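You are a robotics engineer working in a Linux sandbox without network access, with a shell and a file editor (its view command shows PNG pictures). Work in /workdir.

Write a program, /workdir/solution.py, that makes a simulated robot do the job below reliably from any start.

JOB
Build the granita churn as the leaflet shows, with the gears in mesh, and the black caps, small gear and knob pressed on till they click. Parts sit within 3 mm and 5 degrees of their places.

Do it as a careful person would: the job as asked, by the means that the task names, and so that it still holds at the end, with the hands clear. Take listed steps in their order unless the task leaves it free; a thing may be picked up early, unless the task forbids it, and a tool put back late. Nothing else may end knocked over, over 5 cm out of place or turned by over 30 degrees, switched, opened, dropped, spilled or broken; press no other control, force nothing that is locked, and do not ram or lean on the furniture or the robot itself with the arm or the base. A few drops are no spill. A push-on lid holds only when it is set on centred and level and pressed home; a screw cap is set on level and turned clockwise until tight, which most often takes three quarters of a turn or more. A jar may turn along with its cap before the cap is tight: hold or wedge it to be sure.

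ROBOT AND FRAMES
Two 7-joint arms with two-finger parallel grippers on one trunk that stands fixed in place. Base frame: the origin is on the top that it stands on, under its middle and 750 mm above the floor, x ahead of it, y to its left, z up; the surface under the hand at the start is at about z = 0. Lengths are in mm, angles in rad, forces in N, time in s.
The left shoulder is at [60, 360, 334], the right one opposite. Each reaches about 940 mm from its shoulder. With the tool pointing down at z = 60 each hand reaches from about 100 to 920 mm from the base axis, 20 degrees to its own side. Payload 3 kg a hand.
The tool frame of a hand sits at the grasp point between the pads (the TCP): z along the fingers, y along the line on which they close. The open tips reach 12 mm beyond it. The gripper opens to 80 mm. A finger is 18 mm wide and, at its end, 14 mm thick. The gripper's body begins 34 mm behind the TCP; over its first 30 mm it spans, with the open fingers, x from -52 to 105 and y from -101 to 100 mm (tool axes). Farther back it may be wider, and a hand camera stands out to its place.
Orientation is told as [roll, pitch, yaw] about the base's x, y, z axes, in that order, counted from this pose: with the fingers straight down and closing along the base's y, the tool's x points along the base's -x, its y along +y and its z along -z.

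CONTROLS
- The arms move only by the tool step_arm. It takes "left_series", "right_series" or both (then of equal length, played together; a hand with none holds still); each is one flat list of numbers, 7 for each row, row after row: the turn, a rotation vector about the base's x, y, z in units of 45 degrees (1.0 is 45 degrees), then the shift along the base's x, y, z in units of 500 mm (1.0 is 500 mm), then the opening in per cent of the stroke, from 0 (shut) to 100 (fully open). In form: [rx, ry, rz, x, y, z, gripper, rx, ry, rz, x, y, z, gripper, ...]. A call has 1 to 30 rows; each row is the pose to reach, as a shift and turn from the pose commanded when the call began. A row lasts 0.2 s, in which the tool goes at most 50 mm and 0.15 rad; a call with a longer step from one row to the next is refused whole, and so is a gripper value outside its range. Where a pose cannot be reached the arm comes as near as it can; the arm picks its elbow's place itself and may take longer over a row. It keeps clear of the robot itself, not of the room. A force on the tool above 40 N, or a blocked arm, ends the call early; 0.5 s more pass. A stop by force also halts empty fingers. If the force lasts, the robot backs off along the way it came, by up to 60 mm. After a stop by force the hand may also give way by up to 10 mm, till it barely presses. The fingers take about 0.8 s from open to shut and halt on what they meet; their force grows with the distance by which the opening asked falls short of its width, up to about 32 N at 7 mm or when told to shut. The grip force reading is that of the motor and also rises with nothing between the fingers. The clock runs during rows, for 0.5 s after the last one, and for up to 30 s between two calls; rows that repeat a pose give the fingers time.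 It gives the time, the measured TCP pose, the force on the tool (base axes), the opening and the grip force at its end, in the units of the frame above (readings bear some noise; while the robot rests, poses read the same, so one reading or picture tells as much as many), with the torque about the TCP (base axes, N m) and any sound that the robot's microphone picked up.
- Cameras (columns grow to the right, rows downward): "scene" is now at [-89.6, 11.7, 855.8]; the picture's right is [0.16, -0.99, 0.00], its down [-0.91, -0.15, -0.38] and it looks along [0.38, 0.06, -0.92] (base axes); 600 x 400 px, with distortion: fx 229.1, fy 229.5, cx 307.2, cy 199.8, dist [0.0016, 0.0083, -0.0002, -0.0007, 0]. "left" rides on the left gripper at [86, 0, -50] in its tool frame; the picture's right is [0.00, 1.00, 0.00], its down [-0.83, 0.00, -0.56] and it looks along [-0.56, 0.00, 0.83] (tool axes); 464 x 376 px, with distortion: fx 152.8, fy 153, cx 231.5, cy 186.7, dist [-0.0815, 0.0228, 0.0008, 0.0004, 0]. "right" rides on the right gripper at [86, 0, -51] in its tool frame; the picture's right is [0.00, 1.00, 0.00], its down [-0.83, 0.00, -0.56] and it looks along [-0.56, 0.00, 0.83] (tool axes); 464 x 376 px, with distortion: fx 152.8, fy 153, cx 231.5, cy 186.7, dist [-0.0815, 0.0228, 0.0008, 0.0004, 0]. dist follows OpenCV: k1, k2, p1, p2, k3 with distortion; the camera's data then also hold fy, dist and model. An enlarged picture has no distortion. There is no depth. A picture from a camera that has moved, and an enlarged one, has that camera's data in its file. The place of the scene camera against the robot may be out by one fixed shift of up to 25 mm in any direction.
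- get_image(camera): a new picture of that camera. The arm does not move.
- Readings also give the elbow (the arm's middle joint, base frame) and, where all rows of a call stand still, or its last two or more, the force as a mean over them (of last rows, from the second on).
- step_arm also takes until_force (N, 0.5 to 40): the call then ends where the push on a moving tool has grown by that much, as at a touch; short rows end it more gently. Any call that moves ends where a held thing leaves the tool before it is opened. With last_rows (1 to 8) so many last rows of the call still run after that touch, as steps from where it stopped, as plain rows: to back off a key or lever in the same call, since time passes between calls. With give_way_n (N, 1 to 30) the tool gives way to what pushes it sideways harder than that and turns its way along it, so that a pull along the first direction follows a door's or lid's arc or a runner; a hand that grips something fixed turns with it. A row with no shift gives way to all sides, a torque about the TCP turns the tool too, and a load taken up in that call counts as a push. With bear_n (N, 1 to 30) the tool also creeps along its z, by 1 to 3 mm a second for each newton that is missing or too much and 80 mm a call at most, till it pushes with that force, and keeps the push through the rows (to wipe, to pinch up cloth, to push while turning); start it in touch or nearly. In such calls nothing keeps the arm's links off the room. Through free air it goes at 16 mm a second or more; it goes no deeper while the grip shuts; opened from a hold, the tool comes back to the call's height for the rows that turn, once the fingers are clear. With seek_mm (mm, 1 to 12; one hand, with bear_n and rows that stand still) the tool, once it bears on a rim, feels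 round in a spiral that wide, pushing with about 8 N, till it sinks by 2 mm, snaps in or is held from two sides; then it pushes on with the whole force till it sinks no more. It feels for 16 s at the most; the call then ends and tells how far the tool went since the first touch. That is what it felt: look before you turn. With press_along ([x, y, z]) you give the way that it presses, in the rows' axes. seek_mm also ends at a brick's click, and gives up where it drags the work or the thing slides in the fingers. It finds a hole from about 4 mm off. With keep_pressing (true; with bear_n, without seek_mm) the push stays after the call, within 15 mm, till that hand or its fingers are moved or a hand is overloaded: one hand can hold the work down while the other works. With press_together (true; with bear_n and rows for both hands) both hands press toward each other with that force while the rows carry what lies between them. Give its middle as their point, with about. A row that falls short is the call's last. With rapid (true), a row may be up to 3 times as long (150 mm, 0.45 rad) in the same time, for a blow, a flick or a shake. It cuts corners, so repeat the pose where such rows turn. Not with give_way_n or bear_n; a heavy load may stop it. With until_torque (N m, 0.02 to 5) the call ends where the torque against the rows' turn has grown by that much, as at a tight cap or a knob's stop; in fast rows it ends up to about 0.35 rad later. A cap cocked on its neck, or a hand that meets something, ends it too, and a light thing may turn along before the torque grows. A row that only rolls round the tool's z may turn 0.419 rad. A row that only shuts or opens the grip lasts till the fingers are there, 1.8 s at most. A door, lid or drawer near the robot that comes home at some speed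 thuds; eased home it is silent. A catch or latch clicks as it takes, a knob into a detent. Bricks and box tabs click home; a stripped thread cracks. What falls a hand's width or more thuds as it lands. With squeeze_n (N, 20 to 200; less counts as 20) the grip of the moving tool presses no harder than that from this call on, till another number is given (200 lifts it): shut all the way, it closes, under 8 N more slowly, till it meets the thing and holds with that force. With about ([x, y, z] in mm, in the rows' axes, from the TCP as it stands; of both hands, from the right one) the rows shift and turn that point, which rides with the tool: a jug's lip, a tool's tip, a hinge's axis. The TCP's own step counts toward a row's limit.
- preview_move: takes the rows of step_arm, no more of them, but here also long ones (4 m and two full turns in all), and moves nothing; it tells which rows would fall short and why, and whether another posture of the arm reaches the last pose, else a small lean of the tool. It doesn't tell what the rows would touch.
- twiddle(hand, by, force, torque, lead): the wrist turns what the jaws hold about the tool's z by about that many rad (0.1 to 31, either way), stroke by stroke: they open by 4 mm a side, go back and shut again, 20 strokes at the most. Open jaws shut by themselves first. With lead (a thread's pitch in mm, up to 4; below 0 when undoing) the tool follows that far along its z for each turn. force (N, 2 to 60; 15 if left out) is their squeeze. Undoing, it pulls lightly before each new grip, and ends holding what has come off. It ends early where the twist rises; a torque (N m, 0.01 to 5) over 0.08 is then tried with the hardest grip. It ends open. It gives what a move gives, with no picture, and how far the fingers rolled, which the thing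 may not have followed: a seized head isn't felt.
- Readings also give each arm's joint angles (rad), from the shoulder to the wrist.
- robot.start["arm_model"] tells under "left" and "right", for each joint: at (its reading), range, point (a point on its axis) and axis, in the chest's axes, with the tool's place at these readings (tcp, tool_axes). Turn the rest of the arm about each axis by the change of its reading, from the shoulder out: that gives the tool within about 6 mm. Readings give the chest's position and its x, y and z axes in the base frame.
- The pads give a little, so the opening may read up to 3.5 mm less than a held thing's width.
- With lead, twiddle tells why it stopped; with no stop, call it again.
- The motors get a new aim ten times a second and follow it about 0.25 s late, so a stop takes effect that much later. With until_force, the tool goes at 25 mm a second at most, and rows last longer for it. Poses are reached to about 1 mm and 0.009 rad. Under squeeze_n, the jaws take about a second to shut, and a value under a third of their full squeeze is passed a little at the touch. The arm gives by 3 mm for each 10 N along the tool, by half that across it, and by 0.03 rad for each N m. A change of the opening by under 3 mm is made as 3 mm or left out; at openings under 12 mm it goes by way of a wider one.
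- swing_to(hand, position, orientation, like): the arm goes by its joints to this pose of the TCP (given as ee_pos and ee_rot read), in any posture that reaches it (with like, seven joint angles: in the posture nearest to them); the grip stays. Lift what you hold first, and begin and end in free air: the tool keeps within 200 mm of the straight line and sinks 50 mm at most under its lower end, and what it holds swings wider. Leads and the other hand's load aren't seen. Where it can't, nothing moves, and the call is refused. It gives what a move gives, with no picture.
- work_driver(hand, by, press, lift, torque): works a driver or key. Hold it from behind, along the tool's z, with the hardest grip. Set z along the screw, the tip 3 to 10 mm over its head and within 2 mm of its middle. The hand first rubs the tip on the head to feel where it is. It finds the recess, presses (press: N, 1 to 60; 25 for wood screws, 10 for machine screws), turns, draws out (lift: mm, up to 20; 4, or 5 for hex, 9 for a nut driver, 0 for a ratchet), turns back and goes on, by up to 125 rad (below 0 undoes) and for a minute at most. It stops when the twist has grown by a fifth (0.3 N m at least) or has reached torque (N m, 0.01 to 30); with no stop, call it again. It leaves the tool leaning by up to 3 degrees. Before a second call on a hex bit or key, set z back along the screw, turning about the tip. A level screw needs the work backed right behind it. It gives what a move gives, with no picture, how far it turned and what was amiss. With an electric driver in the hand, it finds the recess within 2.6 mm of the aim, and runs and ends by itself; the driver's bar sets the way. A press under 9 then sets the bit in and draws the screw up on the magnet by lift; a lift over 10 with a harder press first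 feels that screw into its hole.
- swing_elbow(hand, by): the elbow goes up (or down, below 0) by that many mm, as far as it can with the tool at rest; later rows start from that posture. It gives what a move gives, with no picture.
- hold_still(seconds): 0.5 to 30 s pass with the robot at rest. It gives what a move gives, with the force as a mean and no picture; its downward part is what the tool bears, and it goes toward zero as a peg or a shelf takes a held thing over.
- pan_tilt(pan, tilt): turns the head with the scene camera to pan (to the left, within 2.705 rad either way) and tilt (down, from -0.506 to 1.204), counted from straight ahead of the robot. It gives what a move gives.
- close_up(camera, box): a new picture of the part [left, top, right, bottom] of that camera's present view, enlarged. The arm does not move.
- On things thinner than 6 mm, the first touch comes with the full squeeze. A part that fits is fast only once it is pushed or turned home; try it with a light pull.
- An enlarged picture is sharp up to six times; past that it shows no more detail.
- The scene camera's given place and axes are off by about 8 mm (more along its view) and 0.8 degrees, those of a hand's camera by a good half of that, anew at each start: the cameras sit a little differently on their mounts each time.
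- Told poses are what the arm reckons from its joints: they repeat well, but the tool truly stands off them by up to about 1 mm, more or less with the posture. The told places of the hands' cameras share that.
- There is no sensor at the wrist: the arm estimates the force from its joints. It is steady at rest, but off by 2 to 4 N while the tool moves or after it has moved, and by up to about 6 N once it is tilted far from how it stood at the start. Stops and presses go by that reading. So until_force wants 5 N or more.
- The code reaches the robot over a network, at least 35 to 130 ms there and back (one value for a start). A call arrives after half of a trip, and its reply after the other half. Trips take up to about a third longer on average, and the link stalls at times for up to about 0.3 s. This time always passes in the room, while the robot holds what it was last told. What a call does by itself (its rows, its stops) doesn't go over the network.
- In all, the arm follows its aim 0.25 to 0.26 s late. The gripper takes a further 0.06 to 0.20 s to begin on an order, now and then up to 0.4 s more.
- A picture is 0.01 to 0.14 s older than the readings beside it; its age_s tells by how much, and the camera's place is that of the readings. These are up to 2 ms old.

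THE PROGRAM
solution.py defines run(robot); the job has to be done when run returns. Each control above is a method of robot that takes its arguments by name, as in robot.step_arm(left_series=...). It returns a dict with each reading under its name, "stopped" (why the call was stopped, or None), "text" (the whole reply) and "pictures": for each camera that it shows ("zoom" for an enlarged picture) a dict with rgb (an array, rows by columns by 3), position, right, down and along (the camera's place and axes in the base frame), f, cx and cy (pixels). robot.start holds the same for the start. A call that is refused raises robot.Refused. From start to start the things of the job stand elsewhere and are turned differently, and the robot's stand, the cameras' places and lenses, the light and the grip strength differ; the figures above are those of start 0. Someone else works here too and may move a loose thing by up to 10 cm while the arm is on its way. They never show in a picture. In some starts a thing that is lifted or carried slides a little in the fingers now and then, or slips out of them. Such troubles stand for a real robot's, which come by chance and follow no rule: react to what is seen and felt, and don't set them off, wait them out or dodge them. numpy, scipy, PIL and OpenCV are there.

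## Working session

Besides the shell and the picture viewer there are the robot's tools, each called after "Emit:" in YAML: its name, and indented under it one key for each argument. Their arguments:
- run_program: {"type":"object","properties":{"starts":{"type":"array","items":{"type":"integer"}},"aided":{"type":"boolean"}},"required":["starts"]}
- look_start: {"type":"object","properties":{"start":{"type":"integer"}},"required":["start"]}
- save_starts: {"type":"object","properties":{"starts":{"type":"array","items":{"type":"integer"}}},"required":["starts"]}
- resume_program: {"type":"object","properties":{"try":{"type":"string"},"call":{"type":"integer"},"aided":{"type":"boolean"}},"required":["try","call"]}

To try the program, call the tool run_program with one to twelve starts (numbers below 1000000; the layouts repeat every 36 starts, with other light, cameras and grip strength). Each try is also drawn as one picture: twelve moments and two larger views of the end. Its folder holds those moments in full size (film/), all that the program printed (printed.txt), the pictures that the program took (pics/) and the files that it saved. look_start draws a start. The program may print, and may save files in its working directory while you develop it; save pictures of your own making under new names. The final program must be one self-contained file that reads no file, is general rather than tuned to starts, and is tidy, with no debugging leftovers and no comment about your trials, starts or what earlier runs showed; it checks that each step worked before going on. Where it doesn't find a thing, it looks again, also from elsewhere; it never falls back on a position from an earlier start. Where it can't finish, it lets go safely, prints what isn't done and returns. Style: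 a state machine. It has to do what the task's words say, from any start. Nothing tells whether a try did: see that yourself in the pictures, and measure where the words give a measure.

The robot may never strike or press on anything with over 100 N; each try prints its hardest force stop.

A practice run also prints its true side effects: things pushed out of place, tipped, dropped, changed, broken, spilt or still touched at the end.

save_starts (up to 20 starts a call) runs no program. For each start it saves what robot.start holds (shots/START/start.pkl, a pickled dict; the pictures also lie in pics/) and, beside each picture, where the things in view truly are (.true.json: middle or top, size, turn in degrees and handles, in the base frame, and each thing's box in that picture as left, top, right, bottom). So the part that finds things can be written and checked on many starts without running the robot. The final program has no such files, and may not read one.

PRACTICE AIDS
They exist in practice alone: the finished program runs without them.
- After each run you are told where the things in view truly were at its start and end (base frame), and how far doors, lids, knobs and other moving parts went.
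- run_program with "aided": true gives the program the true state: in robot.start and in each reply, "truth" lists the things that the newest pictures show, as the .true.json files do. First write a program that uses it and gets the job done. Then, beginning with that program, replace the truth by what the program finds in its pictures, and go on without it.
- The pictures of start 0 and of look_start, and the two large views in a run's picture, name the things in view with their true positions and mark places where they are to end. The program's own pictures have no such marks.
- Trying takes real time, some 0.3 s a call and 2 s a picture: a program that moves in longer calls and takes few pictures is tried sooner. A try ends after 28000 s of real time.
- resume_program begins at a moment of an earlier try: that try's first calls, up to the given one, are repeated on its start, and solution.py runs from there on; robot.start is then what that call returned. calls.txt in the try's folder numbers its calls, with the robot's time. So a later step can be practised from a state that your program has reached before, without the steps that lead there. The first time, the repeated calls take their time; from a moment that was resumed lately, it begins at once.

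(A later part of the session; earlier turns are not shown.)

Emit:
run_program:
  starts: [0]

```text
start 0: the program ran to its end; ended at 84 s after 78 calls; force stops 0; side effects: none; picture: runs/009_start0/film.png
truly, at the start (base frame, mm): churn stand middle [391.0, 16.0, 82.0], turned -91.0 degrees; chiller pack middle [246.0, 17.0, 47.0], turned -96.0 degrees; chiller pack middle [402.0, 329.0, 47.0], turned 159.0 degrees; chiller pack middle [260.0, 122.0, 47.0], turned -88.0 degrees; chiller pack middle [153.0, 188.0, 47.0], turned 117.0 degrees; freezing can middle [433.0, 212.0, 53.0], turned 134.0 degrees; churn paddle middle [455.0, -192.0, 75.0], turned -15.0 degrees; can lid middle [204.0, 337.0, 14.0], turned 14.0 degrees; gear bridge middle [147.0, 20.0, 13.0], turned -114.0 degrees; large gear middle [233.0, -217.0, 13.0], turned -87.0 degrees; locking cap middle [221.0, -106.0, 9.0], turned -68.0 degrees; locking cap middle [55.0, -239.0, 9.0], turned -131.0 degrees; small gear middle [351.0, -253.0, 11.0], turned 113.0 degrees; crank knob middle [276.0, -315.0, 9.0], turned -19.0 degrees; leaflet middle [621.0, 86.0, 133.0], turned -89.0 degrees; granita pot middle [280.0, -565.0, 28.0], turned -90.0 degrees
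truly, at the end (base frame, mm): churn stand middle [391.0, 16.0, 82.0], turned -91.0 degrees; chiller pack middle [246.0, 17.0, 47.0], turned -96.0 degrees; chiller pack middle [402.0, 329.0, 47.0], turned 159.0 degrees; chiller pack middle [260.0, 122.0, 47.0], turned -88.0 degrees; chiller pack middle [153.0, 188.0, 47.0], turned 117.0 degrees; freezing can middle [433.0, 212.0, 53.0], turned 134.0 degrees; churn paddle middle [455.0, -192.0, 75.0], turned -15.0 degrees; can lid middle [204.0, 337.0, 14.0], turned 14.0 degrees; gear bridge middle [147.0, 20.0, 13.0], turned -114.0 degrees; large gear middle [233.0, -217.0, 13.0], turned -87.0 degrees; locking cap middle [221.0, -106.0, 9.0], turned -68.0 degrees; locking cap middle [55.0, -239.0, 9.0], turned -131.0 degrees; small gear middle [351.0, -253.0, 11.0], turned 113.0 degrees; crank knob middle [276.0, -315.0, 9.0], turned -19.0 degrees; leaflet middle [621.0, 86.0, 133.0], turned -89.0 degrees; oak stave middle [260.0, 464.0, 47.0], turned -90.0 degrees
choose: there is no way to take the chiller pack
Not done: chiller pack, chiller pack, chiller pack, chiller pack, can, paddle, lid, bridge, cap, cap, small gear, large gear, knob
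real 68 cpu 30
```

```bash
cd /workdir && wc -l src/*.py dev/*.py && cat runs/009_start0/log.txt | cut -c1-220 | tail -80
```

```text
   101 src/a_geom.py
   149 src/b_shape.py
   177 src/c_parts.py
   265 src/d_fit.py
   175 src/e_arm.py
   153 src/f_hand.py
   164 src/g_kit.py
   150 src/h_survey.py
   370 src/i_churn.py
    25 dev/data.py
   100 dev/debug.py
    53 dev/k0.py
    16 dev/lay.py
    71 dev/lib.py
    14 dev/m2.py
     6 dev/m3.py
    55 dev/m_parts.py
    38 dev/m_stand.py
    14 dev/mont.py
    12 dev/show.py
    24 dev/t_fk.py
    52 dev/x0.py
  2184 total
   0.0 STATE rise 0  calls 0
   0.8    step_ r (1, [0.0, 0.0, 20.7], 80)  -> [414.6, -375.8, 400.2] F [0.3, -0.3, 0.5] gap 79.9  {"right joints allow a turn about the tool's z of": [3.142, -4.712]}
   1.9    step_ l (2, [0.0, 0.0, 51.3], 80)  -> [537.1, 124.6, 399.8] F [0.5, -1.6, 0.1] gap 79.9  {"left joints allow a turn about the tool's z of": [4.014, -1.571]}
   1.9 STATE survey 0  calls 2
   3.5    swing l   -> [425.4, 390.6, 471.2] F [-0.4, 0.8, -0.9] gap 79.9  
   5.1    swing l   -> [229.7, 490.1, 460.2] F [1.5, -2.2, 0.0] gap 79.9  
   7.5    swing r   -> [422.3, -630.8, 409.4] F [-0.2, 0.4, -0.4] gap 79.9  
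   9.6    swing r   -> [239.6, -880.1, 400.0] F [0.9, 1.0, -0.3] gap 79.9  
  11.9    swing r   -> [335.6, -832.9, 405.5] F [-0.4, 0.1, -0.8] gap 79.9  
  14.4    swing r   -> [419.7, -769.9, 399.2] F [1.3, -2.0, -1.2] gap 79.9  
  16.4    swing r   -> [240.0, -659.8, 399.8] F [0.8, 0.3, 0.3] gap 79.9  
  18.8    swing r   -> [419.6, -549.9, 400.1] F [0.4, -1.4, -0.1] gap 79.9  
  21.7    swing r   -> [240.2, -440.2, 400.0] F [-0.3, -0.2, 0.7] gap 79.9  
  24.4    swing r   -> [419.6, -330.2, 399.5] F [0.4, -0.2, -0.1] gap 79.9  
  26.8    swing r   -> [240.1, -219.5, 399.8] F [0.2, -0.3, -0.5] gap 79.9  
  28.9    swing r   -> [420.5, -109.5, 400.0] F [0.1, 0.6, 0.4] gap 79.9  
  30.6    swing r   -> [189.5, -49.9, 400.4] F [1.4, -0.6, -1.6] gap 79.9  
  33.0    swing r   -> [371.4, -303.0, 428.1] F [0.8, 1.4, 0.6] gap 79.9  
  35.1    swing r   -> [259.5, -580.2, 449.3] F [1.1, 1.0, 0.5] gap 79.9  
  37.0    swing l   -> [293.5, 307.0, 432.7] F [-0.3, -0.3, -1.1] gap 79.9  
  38.8    swing l   -> [190.0, 129.9, 399.8] F [0.8, -1.0, -0.6] gap 79.9  
  40.7    swing l   -> [420.4, 110.5, 399.6] F [-2.8, -1.8, -1.0] gap 79.9  
  42.8    swing l   -> [269.6, 249.9, 400.1] F [0.9, -0.7, 2.5] gap 79.9  
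  44.4    swing l   -> [420.1, 330.1, 399.9] F [-0.9, -1.5, -0.2] gap 79.9  
  46.3    swing l   -> [240.1, 440.4, 400.0] F [0.4, -3.1, -0.1] gap 79.9  
  46.3 STATE find_stand 0  calls 51
  46.3      cand stand [(0.83, 0, [389, 19, 89]), (0.29, 0, [346, 38, 131])]
  46.3 STATE calibrate 0  calls 51
  49.9    swing l   -> [391.1, 297.1, 384.2] F [-0.5, -0.3, -0.5] gap 79.9  
  52.0    swing l   -> [395.6, 25.1, 289.8] F [0.8, -1.6, -0.3] gap 79.9  
  54.3    swing l   -> [515.7, -7.7, 329.6] F [-1.6, -0.8, 1.2] gap 79.9  
  56.2    swing l   -> [386.6, 2.6, 372.0] F [0.5, -2.1, 1.3] gap 79.9  
  58.0    swing l   -> [339.2, 117.7, 300.1] F [-0.6, -1.3, 0.2] gap 79.9  
  59.9    swing l   -> [384.0, 10.0, 290.3] F [-2.5, -1.5, 1.9] gap 79.9  
  61.7    swing l   -> [362.1, 37.3, 345.9] F [-0.2, -1.8, 0.2] gap 79.9  
  63.3    swing l   -> [379.7, 21.3, 289.9] F [-1.1, 0.2, -0.4] gap 79.9  
  63.3      fit calibrate [-2.79 -2.74  0.04  0.    0.   -0.09] 0.96
  66.0    swing l   -> [411.1, 326.2, 405.7] F [-0.3, -0.9, 0.1] gap 79.9  
  68.1    swing l   -> [229.1, 490.5, 459.7] F [0.4, -2.5, -1.7] gap 79.9  
  70.4    swing r   -> [468.6, -356.0, 391.2] F [0.3, -1.0, 0.0] gap 79.9  
  72.9    swing r   -> [395.6, 12.7, 290.2] F [-0.5, -0.9, 0.1] gap 79.9  
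  75.2    swing r   -> [514.4, 51.8, 329.8] F [1.9, -1.0, -0.3] gap 79.9  
  77.1    swing r   -> [395.1, 37.6, 368.5] F [1.3, 0.7, -0.5] gap 79.9  
  78.9    swing r   -> [344.7, -81.9, 300.7] F [-0.1, 0.4, -0.4] gap 79.9  
  81.3    swing r   -> [383.4, 27.4, 290.1] F [0.6, -0.9, 0.2] gap 79.9  
  83.9    swing r   -> [379.2, 16.1, 289.6] F [0.2, -0.6, -0.6] gap 79.9  
  83.9      fit calibrate [ 0.   -0.71 -0.35  0.    0.    0.11] 0.94
  83.9      stand [392.1   16.    -0.31   0.     0.   -90.96] [array([-0.01,  0.69, -5.95,  0.29,  0.03,  0.46]), array([-1.94,  0.32,  4.19, -0.07, -0.4 ,  0.11])] walls [728. 783.]
  83.9 STATE map_bench 0  calls 78
  83.9      cand chiller pack [(0.95, 0, [402, 327, 159]), (0.89, 0, [259, 121, 91]), (0.88, 0, [153, 187, 117]), (0.86, 0, [245, 16, 83]), (0.52, 0, [162, -983, -180]), (0.41, 0, [132, -856, 91])]
  83.9      cand can [(0.81, 0, [432, 211, 0]), (0.35, 0, [34, 1, 0]), (0.31, 0, [82, -301, 0])]
  83.9      cand paddle [(0.87, 0, [454, -193, 75]), (0.41, 0, [438, -34, 27]), (0.39, 0, [343, 58, 44])]
  83.9      cand lid [(0.97, 0, [204, 336, 0]), (0.47, 0, [432, 551, 0]), (0.33, 0, [443, 429, 0])]
  83.9      cand bridge [(0.94, 0, [146, 20, -114]), (0.57, 0, [130, -17, -114]), (0.53, 0, [165, 63, 66])]
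  83.9      cand large gear [(0.84, 0, [231, -218, 180]), (0.58, 0, [107, -650, 0]), (0.56, 0, [106, -565, 15])]
  83.9      cand cap [(0.86, 0, [54, -240, 0]), (0.84, 0, [221, -106, 0]), (0.32, 0, [237, -827, 0]), (0.27, 0, [597, 626, 0])]
  83.9      cand small gear [(0.85, 0, [350, -255, 0]), (0.47, 0, [351, -245, 0]), (0.23, 0, [294, 795, 0])]
  83.9      cand knob [(0.94, 0, [275, -316, 160]), (0.51, 0, [496, 451, -79]), (0.48, 0, [528, 470, -52])]
  83.9 STATE choose 0  calls 78
  83.9 TROUBLE there is no way to take the chiller pack
  83.9 STATE recover 0  calls 78
  83.9 STATE give_up 0  calls 78
```

```bash
cd /workdir && cat src/a_geom.py src/b_shape.py src/c_parts.py
```

```text
"""Builds the granita churn of the leaflet with a two-armed robot.

The program is a state machine (class Churn, at the end of the file). It rests on
  - shapes of the parts and of the hand, which serve both for seeing and for keeping clear,
  - an edge fitter that finds a shape's pose in calibrated pictures,
  - a survey that maps the bench and proposes where each part lies,
  - an arm model that chooses postures and ways between them.
Lengths are in mm, angles in rad; a pose is a 4 x 4 matrix.
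"""
import collections
import functools
import itertools

import cv2
import numpy as np
from scipy import ndimage
from scipy.optimize import least_squares
from scipy.spatial import ConvexHull, cKDTree
from scipy.spatial.transform import Rotation

# ---------------------------------------------------------------- poses

PI = np.pi
X, Y, Z = np.eye(3)
POINTING_DOWN = np.diag([-1.0, 1.0, -1.0, 1.0])


def shift(x=0.0, y=0.0, z=0.0):
    pose = np.eye(4)
    pose[:3, 3] = x, y, z
    return pose


def turn(rotvec):
    pose = np.eye(4)
    pose[:3, :3] = cv2.Rodrigues(np.asarray(rotvec, float))[0]
    return pose


def standing(x, y, z=0.0, yaw=0.0):
    return shift(x, y, z) @ turn(Z * yaw)


def inverse(pose):
    back = np.eye(4)
    back[:3, :3] = pose[:3, :3].T
    back[:3, 3] = -pose[:3, :3].T @ pose[:3, 3]
    return back


def carry(pose, points):
    return np.asarray(points, float) @ pose[:3, :3].T + pose[:3, 3]


def tool_at(x, y, z, heading=0.0, lean=0.0):
    """A tool pose; the camera looks along `heading`, and a positive `lean` lifts the camera's side."""
    return standing(x, y, z, heading) @ turn(Y * lean) @ POINTING_DOWN


def origin(pose):
    return pose[:3, 3].copy()


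def yaw_of(pose):
    return np.arctan2(pose[1, 0], pose[0, 0])


def tilt_of(pose):
    return np.arccos(np.clip(pose[2, 2], -1, 1))


def wrap(angle, period=2 * PI):
    return (angle + period / 2) % period - period / 2


def norm(vectors):
    return np.linalg.norm(vectors, axis=-1)


def unit(vectors):
    return vectors / np.maximum(norm(vectors), 1e-9)[..., None]


def rotvec_between(start, end):
    """The turn, about the base's axes, that takes one pose's axes to the other's."""
    return Rotation.from_matrix(end[:3, :3] @ start[:3, :3].T).as_rotvec()


def nudged(pose, step):
    """The pose shifted by step[:3] and turned by step[3:], both in its own axes."""
    return pose @ shift(*step[:3]) @ turn(step[3:])


def raised(pose, height):
    return shift(z=height) @ pose


def circle(count, phase=0.0):
    angles = phase + np.arange(count) * 2 * PI / count
    return np.stack([np.cos(angles), np.sin(angles), np.zeros(count)], 1)


# ---------------------------------------------------------------- shapes

class Shape:
    """A rigid thing: rods and rings give its edges in a picture, convex solids give its bulk.

    Its `paint` holds for the solids that are added before bare() is called.
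    """

    def __init__(self, paint=None):
        self.rods, self.rings, self.solids = [], [], []
        self.paint, self.painted = paint, np.inf

    def bare(self):
        self.painted = len(self.solids)

    def moved(self, pose):
        """The same shape, told in another frame."""
        shape, axes = Shape(self.paint), pose[:3, :3]
        shape.painted = self.painted
        shape.rods = [(carry(pose, a), carry(pose, b), *radii) for a, b, *radii in self.rods]
        shape.rings = [(carry(pose, centre), radius, axes @ own) for centre, radius, own in self.rings]
        shape.solids = [(normals @ axes.T, offsets + normals @ axes.T @ origin(pose)) for normals, offsets in self.solids]
        return shape

    def rod(self, a, b, radius_a=0.0, radius_b=None):
        """A cone's two outlines; with no radius, a crease."""
        self.rods.append((np.array(a, float), np.array(b, float), radius_a,
                          radius_a if radius_b is None else radius_b))

    def path(self, corners):
        for a, b in zip(corners, corners[1:]):
            self.rod(a, b)

    def ring(self, centre, radius):
        self.rings.append((np.array(centre, float), radius, np.eye(3)))

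    def block(self, low, high, pose=np.eye(4)):
        normals = np.vstack([np.eye(3), -np.eye(3)]) @ pose[:3, :3].T
        offsets = np.r_[np.maximum(low, high), -np.minimum(low, high)]
        self.solids.append((normals, offsets + normals @ origin(pose)))

    def hull(self, corners):
        planes = np.unique(ConvexHull(corners).equations.round(5), axis=0)
        self.solids.append((planes[:, :3], -planes[:, 3]))

    def rounded_block(self, low, high, radius):
        """A block with rounded edges, and its outline."""
        low, high = np.minimum(low, high) + radius, np.maximum(low, high) - radius
        corners = np.array(list(itertools.product(*zip(low, high))))
        for a, b in itertools.combinations(corners, 2):
            if np.count_nonzero(a != b) == 1:
                self.rod(a, b, radius)
        normals = unit(np.array([n for n in itertools.product((-1.0, 0, 1), repeat=3) if any(n)]))
        self.solids.append((normals, (normals @ corners.T).max(1) + 0.92 * radius))

    def cone(self, x, y, radius_a, z_a, radius_b, z_b):
        around = circle(20)
        normals = np.vstack([unit(around * (z_b - z_a) + Z * (radius_a - radius_b)), Z, -Z])
        rim = np.array([x, y, z_a]) + around * radius_a * 0.987
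        self.solids.append((normals, np.r_[(normals[:-2] * rim).sum(1), z_b, -z_a]))

    def turned(self, profile, x=0.0, y=0.0, plain=()):
        """A body of revolution from (radius, z) pairs, bottom first; `plain` pairs show no crease."""
        for index, (radius, z) in enumerate(profile):
            if index not in plain:
                self.ring((x, y, z), radius)
        for (radius_a, z_a), (radius_b, z_b) in zip(profile, profile[1:]):
            if z_b > z_a:
                self.rod((x, y, z_a), (x, y, z_b), radius_a, radius_b)
                self.cone(x, y, radius_a, z_a, radius_b, z_b)

    def edges(self, eye, spacing):
        """Points on the edges as seen from `eye`, hidden or not, and the edges' directions."""
        points, directions = [np.zeros((0, 3))], [np.zeros((0, 3))]
        for a, b, radius_a, radius_b in self.rods:
            length = np.linalg.norm(b - a)
            lines = [(a, b)] if radius_a == radius_b == 0 else outlines(a, b, radius_a, radius_b, eye)
            count = max(1, round(length / spacing))
            for start, end in lines:
                points.append(start + np.outer((np.arange(count) + 0.5) / count, end - start))
                directions.append(np.tile(unit(end - start), (count, 1)))
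        for centre, radius, axes in self.rings:
            around = circle(max(8, round(2 * PI * radius / spacing)), 0.1) @ axes.T
            points.append(centre + radius * around)
            directions.append(np.cross(axes[:, 2], around))
        return np.vstack(points), np.vstack(directions)

    def hits(self, points, eye, margin):
        """For each solid, grown by `margin`: the share of the way from `eye` to each point at which it is met."""
        rays, shares = points - eye, []
        for normals, offsets in self.solids:
            speed = normals @ rays.T
            when = (offsets + margin - normals @ eye)[:, None] / np.where(np.abs(speed) < 1e-9, 1e-9, speed)
            enter = np.where(speed < 0, when, 0).max(0)
            leave = np.where(speed >= 0, when, np.inf).min(0)
            shares.append(np.where((0 < enter) & (enter < leave), enter, np.inf))
        return np.array(shares).reshape(len(self.solids), len(points))

    def hides(self, points, eye, margin=-0.15):
        return (self.hits(points, eye, margin) < 1).any(0)

    def shows_paint(self, points, eye):
        """Whether the line of sight through each point first meets a painted solid."""
        shares = self.hits(points, eye, 0.0)
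        return np.isfinite(shares.min(0)) & (shares.argmin(0) < self.painted)

    def skin(self):
        """Points all over the shape's surface, a few millimetres apart."""
        eyes = 1e4 * np.vstack([np.eye(3), -np.eye(3)]) + 1.0
        outline = np.vstack([self.edges(eye, 3.0)[0] for eye in eyes[:2]])
        low, high = outline.min(0), outline.max(0)
        points = [outline]
        for axis, eye in zip(itertools.cycle(range(3)), eyes):
            spans = [[low[i]] if i == axis else np.arange(low[i] + 1, high[i], 5.0) for i in range(3)]
            grid = np.stack(np.meshgrid(*spans), -1).reshape(-1, 3)
            share = self.hits(grid, eye, 0.0).min(0)
            met = np.isfinite(share)
            points.append(eye + (grid[met] - eye) * share[met, None])
        return thinned(np.vstack(points), 3.0)

    def distance(self, points):
        """A lower bound of each point's distance from the shape; below 0 inside it."""
        return np.min([(points @ normals.T - offsets).max(-1) for normals, offsets in self.solids], 0)


def thinned(points, cell):
    return points[np.unique(np.round(points / cell).astype(int), axis=0, return_index=True)[1]]


def as_balls(points, radius):
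    return np.c_[points, np.full(len(points), radius)]


def outlines(a, b, radius_a, radius_b, eye):
    """The two lines along which a cone is seen edge-on."""
    length = np.linalg.norm(b - a)
    axis = (b - a) / length
    height = (eye - a) @ axis
    across = eye - a - height * axis
    cosine = (radius_a + (radius_b - radius_a) * height / length) / max(np.linalg.norm(across), 1e-9)
    if abs(cosine) >= 1:
        return []
    across = unit(across)
    sideways = np.cross(axis, across) * np.sqrt(1 - cosine ** 2)
    return [(a + radius_a * out, b + radius_b * out)
            for out in (across * cosine + sideways, across * cosine - sideways)]


# ---------------------------------------------------------------- the kit and the hand
# Each part's frame has its origin in the middle of its foot, with z up as it is built in.

ANY = (-999, 999)
# Hue (degrees), saturation and lightness are counted against the bench's wood (see View.colours);
# `tint` is the way in which View.tones change at an edge, from whatever lies around to this paint.
Paint = collections.namedtuple('Paint', 'hue saturation lightness tint')
TEAL = Paint((197, 222), (0.25, 9), ANY, (0, -1, -0.2))
BLUE = Paint((222, 255), (0.45, 9), ANY, (0, -0.5, -1))
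YELLOW = Paint((72, 95), (0.85, 9), ANY, (0.3, 0, 1))
ORANGE = Paint((42, 71), (0.85, 9), ANY, (0, 1, 0.3))
RED = Paint((5, 42), (0.55, 9), ANY, (0, 1, 0))
BLACK = Paint(ANY, (-1, 0.42), (-9, -0.4), (-1, 0, 0))
WHITE = Paint(ANY, (-1, 0.22), (-0.1, 9), None)
GREY = Paint(ANY, (-1, 0.3), ANY, None)
WOOD = Paint((50, 78), (0.38, 0.76), ANY, None)

QUARTERS = [turn(Z * k * PI / 2) for k in range(4)]

POST_X, AXLE_X, CRANK_RADIUS = 85.0, 36.9, 15.8
FLOOR_Z, SLOT_Y, BRIDGE_Z, BRIDGE_THICKNESS, GEAR_THICKNESS = 6.0, 56.2, 140.5, 9.0, 12.0
CRANK_TO_TOOTH = np.radians(1.8)


def stand_shape():
    """The posts lie along x; the yellow badge faces -y."""
    shape = Shape(TEAL)
    for pose in QUARTERS:
        for rim in ([(74, -68, 85), (74, 68, 85)], [(66.9, -67, 85), (66.9, 67, 85)]):
            shape.path(carry(pose, rim))
        shape.rod(*carry(pose, [(70, 70, 2), (70, 70, 83)]), 4.0)
        shape.block((66.9, -72, 0), (74, 72, 85), pose)
    shape.block((-67, -67, 0), (67, 67, FLOOR_Z))
    for side in (1, -1):
        shape.rounded_block((side * 72, -11.7, 46), (side * 95.3, 11.7, 83.4), 2.0)
    shape.bare()
    for pose in QUARTERS:
        shape.block((34, 34, 0), (66.9, 66.9, 84), pose)
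    for side in (1, -1):
        shape.turned([(6.5, 84), (6.5, BRIDGE_Z), (4, BRIDGE_Z), (4, 161), (2.8, 163)], side * POST_X, plain=(0, 3))
    return shape


def pack_shape():
    shape = Shape(BLUE)
    shape.rounded_block((-33.05, -10.05, 0), (33.05, 10.05, 94.1), 3.0)
    return shape


def can_shape():
    shape = Shape(GREY)
    for z, radius in ((0, 42), (105, 42), (105, 39.9)):
        shape.ring((0, 0, z), radius)
    shape.rod((0, 0, 0), (0, 0, 105), 42)
    shape.cone(0, 0, 42, 0, 42, 3)
    for angle in np.arange(18) * PI / 9:
        shape.block((39.9, -7.2, 0), (41.3, 7.2, 105), turn(Z * angle))
    return shape


def paddle_shape():
    shape = Shape(GREY)
    shape.turned([(5, 77.7), (5, 134.6), (4, 134.6), (4, 147.2), (2.8, 149)], plain=(0, 3))
    shape.cone(0, 0, 5, 0, 5, 77.7)
    for pose in QUARTERS:
        shape.block((0, -1.5, 0), (37.3, 1.5, 77.7), pose)
        for y in (1.5, -1.5):
            shape.path(carry(pose, [(6, y, 77.7), (37.3, y, 77.7), (37.3, y, 4)]))
            shape.path(carry(pose, [(6, y, 0), (34, y, 0)]))
    return shape


def lid_shape():
    shape = Shape(WHITE)
    shape.turned([(44, 7), (44, 10.3), (14, 10.3), (14, 27)])
    shape.ring((0, 0, 27), 5.6)
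    shape.ring((0, 0, 0), 37)
    shape.cone(0, 0, 37, 0, 39.3, 7)
    return shape


def bridge_shape():
    """The axle of the large gear stands on +x."""
    shape, top = Shape(TEAL), BRIDGE_THICKNESS
    shape.rounded_block((-99.2, -15.05, 0), (99.2, 15.05, top - 0.2), 0.0)
    shape.bare()
    for x, radius in ((0, 5.8), (POST_X, 4.5), (-POST_X, 4.5)):
        shape.ring((x, 0, top - 0.2), radius)
    shape.turned([(8.05, top - 0.2), (8.05, top + 0.9), (4, top + 0.9), (4, 23.5), (2.8, 25.3)], AXLE_X, plain=(0, 3))
    return shape


def cap_shape():
    shape = Shape(BLACK)
    shape.turned([(10, 0), (10, 16), (8, 18)])
    return shape


def add_teeth(shape, count, root, tip, half, phase=0.0):
    for angle in phase + np.arange(count) * 2 * PI / count:
        pose, top = turn(Z * angle), GEAR_THICKNESS - 0.9
        shape.path(carry(pose, [(tip, 0, 0.9), (tip, 0, top)]))
        for side in (1, -1):
            shape.path(carry(pose, [(root + 0.5, side * half, top), (tip, side * 0.3, top)]))
        flank = [(root - 1, half), (root + 0.5, half), (tip, 0.3)]
        shape.hull(carry(pose, [(x, side * y, z) for x, y in flank for side in (1, -1) for z in (0.9, top)]))


def small_gear_shape():
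    """A tooth points along x."""
    shape = Shape(ORANGE)
    shape.turned([(9.65, 0), (9.65, GEAR_THICKNESS)], plain=(0, 1))
    shape.turned([(8.5, GEAR_THICKNESS), (8.5, 20.5), (7, 22)], plain=(0,))
    add_teeth(shape, 12, 9.65, 13.7, 1.4)
    return shape


def large_gear_shape():
    """The crank pin stands on +x."""
    shape = Shape(YELLOW)
    shape.turned([(21.65, 0), (21.65, GEAR_THICKNESS)], plain=(0,))
    shape.ring((0, 0, GEAR_THICKNESS), 4.4)
    add_teeth(shape, 24, 21.65, 25.7, 1.1, CRANK_TO_TOOTH)
    shape.bare()
    shape.turned([(3, GEAR_THICKNESS), (3, 24), (2, 25.6)], CRANK_RADIUS, plain=(1,))
    return shape


def knob_shape():
    """The bore is in the narrow end, at the origin."""
    shape = Shape(RED)
    shape.turned([(8.5, 0), (8.4, 14.5), (9.5, 28.5), (6.2, 33)], plain=(1, 2))
    return shape


def trunk_shape(shoulders):
    """The camera's mast and the arms' feet."""
    shape = Shape()
    shape.turned([(45, 0), (45, 85)])
    shape.rounded_block((-92, -27, 83), (74, 27, 107), 0.0)
    shape.rod((0, 0, 105), (-140, 0, 800), 16)
    for x, y, _ in shoulders:
        shape.turned([(73, 0), (60, 140), (62, 260)], x, y)
        shape.rounded_block((x - 150, y - 92, 0), (x - 12, y + 92, 25), 0.0)
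        shape.rounded_block((x - 140, y - 72, 25), (x - 20, y + 72, 80), 0.0)
    return shape


@functools.cache
def hand_shape(gap):
    """The gripper with its camera, in the tool's frame."""
    shape = Shape()
    for side in (1, -1):
        for sections in ([(9, 0, 14.5, 11.7), (9.5, 0, 17, -7)],
                         [(9.5, 8, 17, -7), (10.5, 10, 26, -25), (10.5, 10, 26.5, -36)]):
            shape.hull([(x, side * (gap / 2 + y), z) for half, inner, outer, z in sections
                        for x in (half, -half) for y in (inner, outer)])
    body = [(14, 92, -34.5), (19, 101, -50), (20, 104, -101), (32, 35, -101)]
    shape.hull([(a * x, b * y, z) for x, y, z in body for a in (1, -1) for b in (1, -1)])
    shape.block((-52, -17, -88), (-20, 17, -44))
    for half, section in ((16, [(92, -47), (109, -72), (90, -86), (73, -61)]),
                          (12, [(25, -102), (25, -88), (82, -66), (85, -80)])):
        shape.hull([(x, y, z) for x, z in section for y in (half, -half)])
    shape.cone(0, 0, 48, -240, 46, -101)
    return shape


@functools.cache
def hand_corners(gap):
    """The points of the gripper that can come nearest to the bench."""
    corners = [(x, side * (gap / 2 + y), 11.7) for x in (9, -9) for y in (0, 14.5) for side in (1, -1)]
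    corners += [(x, y, z) for x, half, z in ((14, 92, -34.5), (-14, 92, -34.5), (19, 101, -50), (-19, 101, -50),
                                             (-52, 17, -44), (-52, 17, -88), (92, 16, -47), (109, 16, -72))
                for y in (half, -half)]
    return np.vstack([corners, circle(12) * 47 - Z * 101])
```

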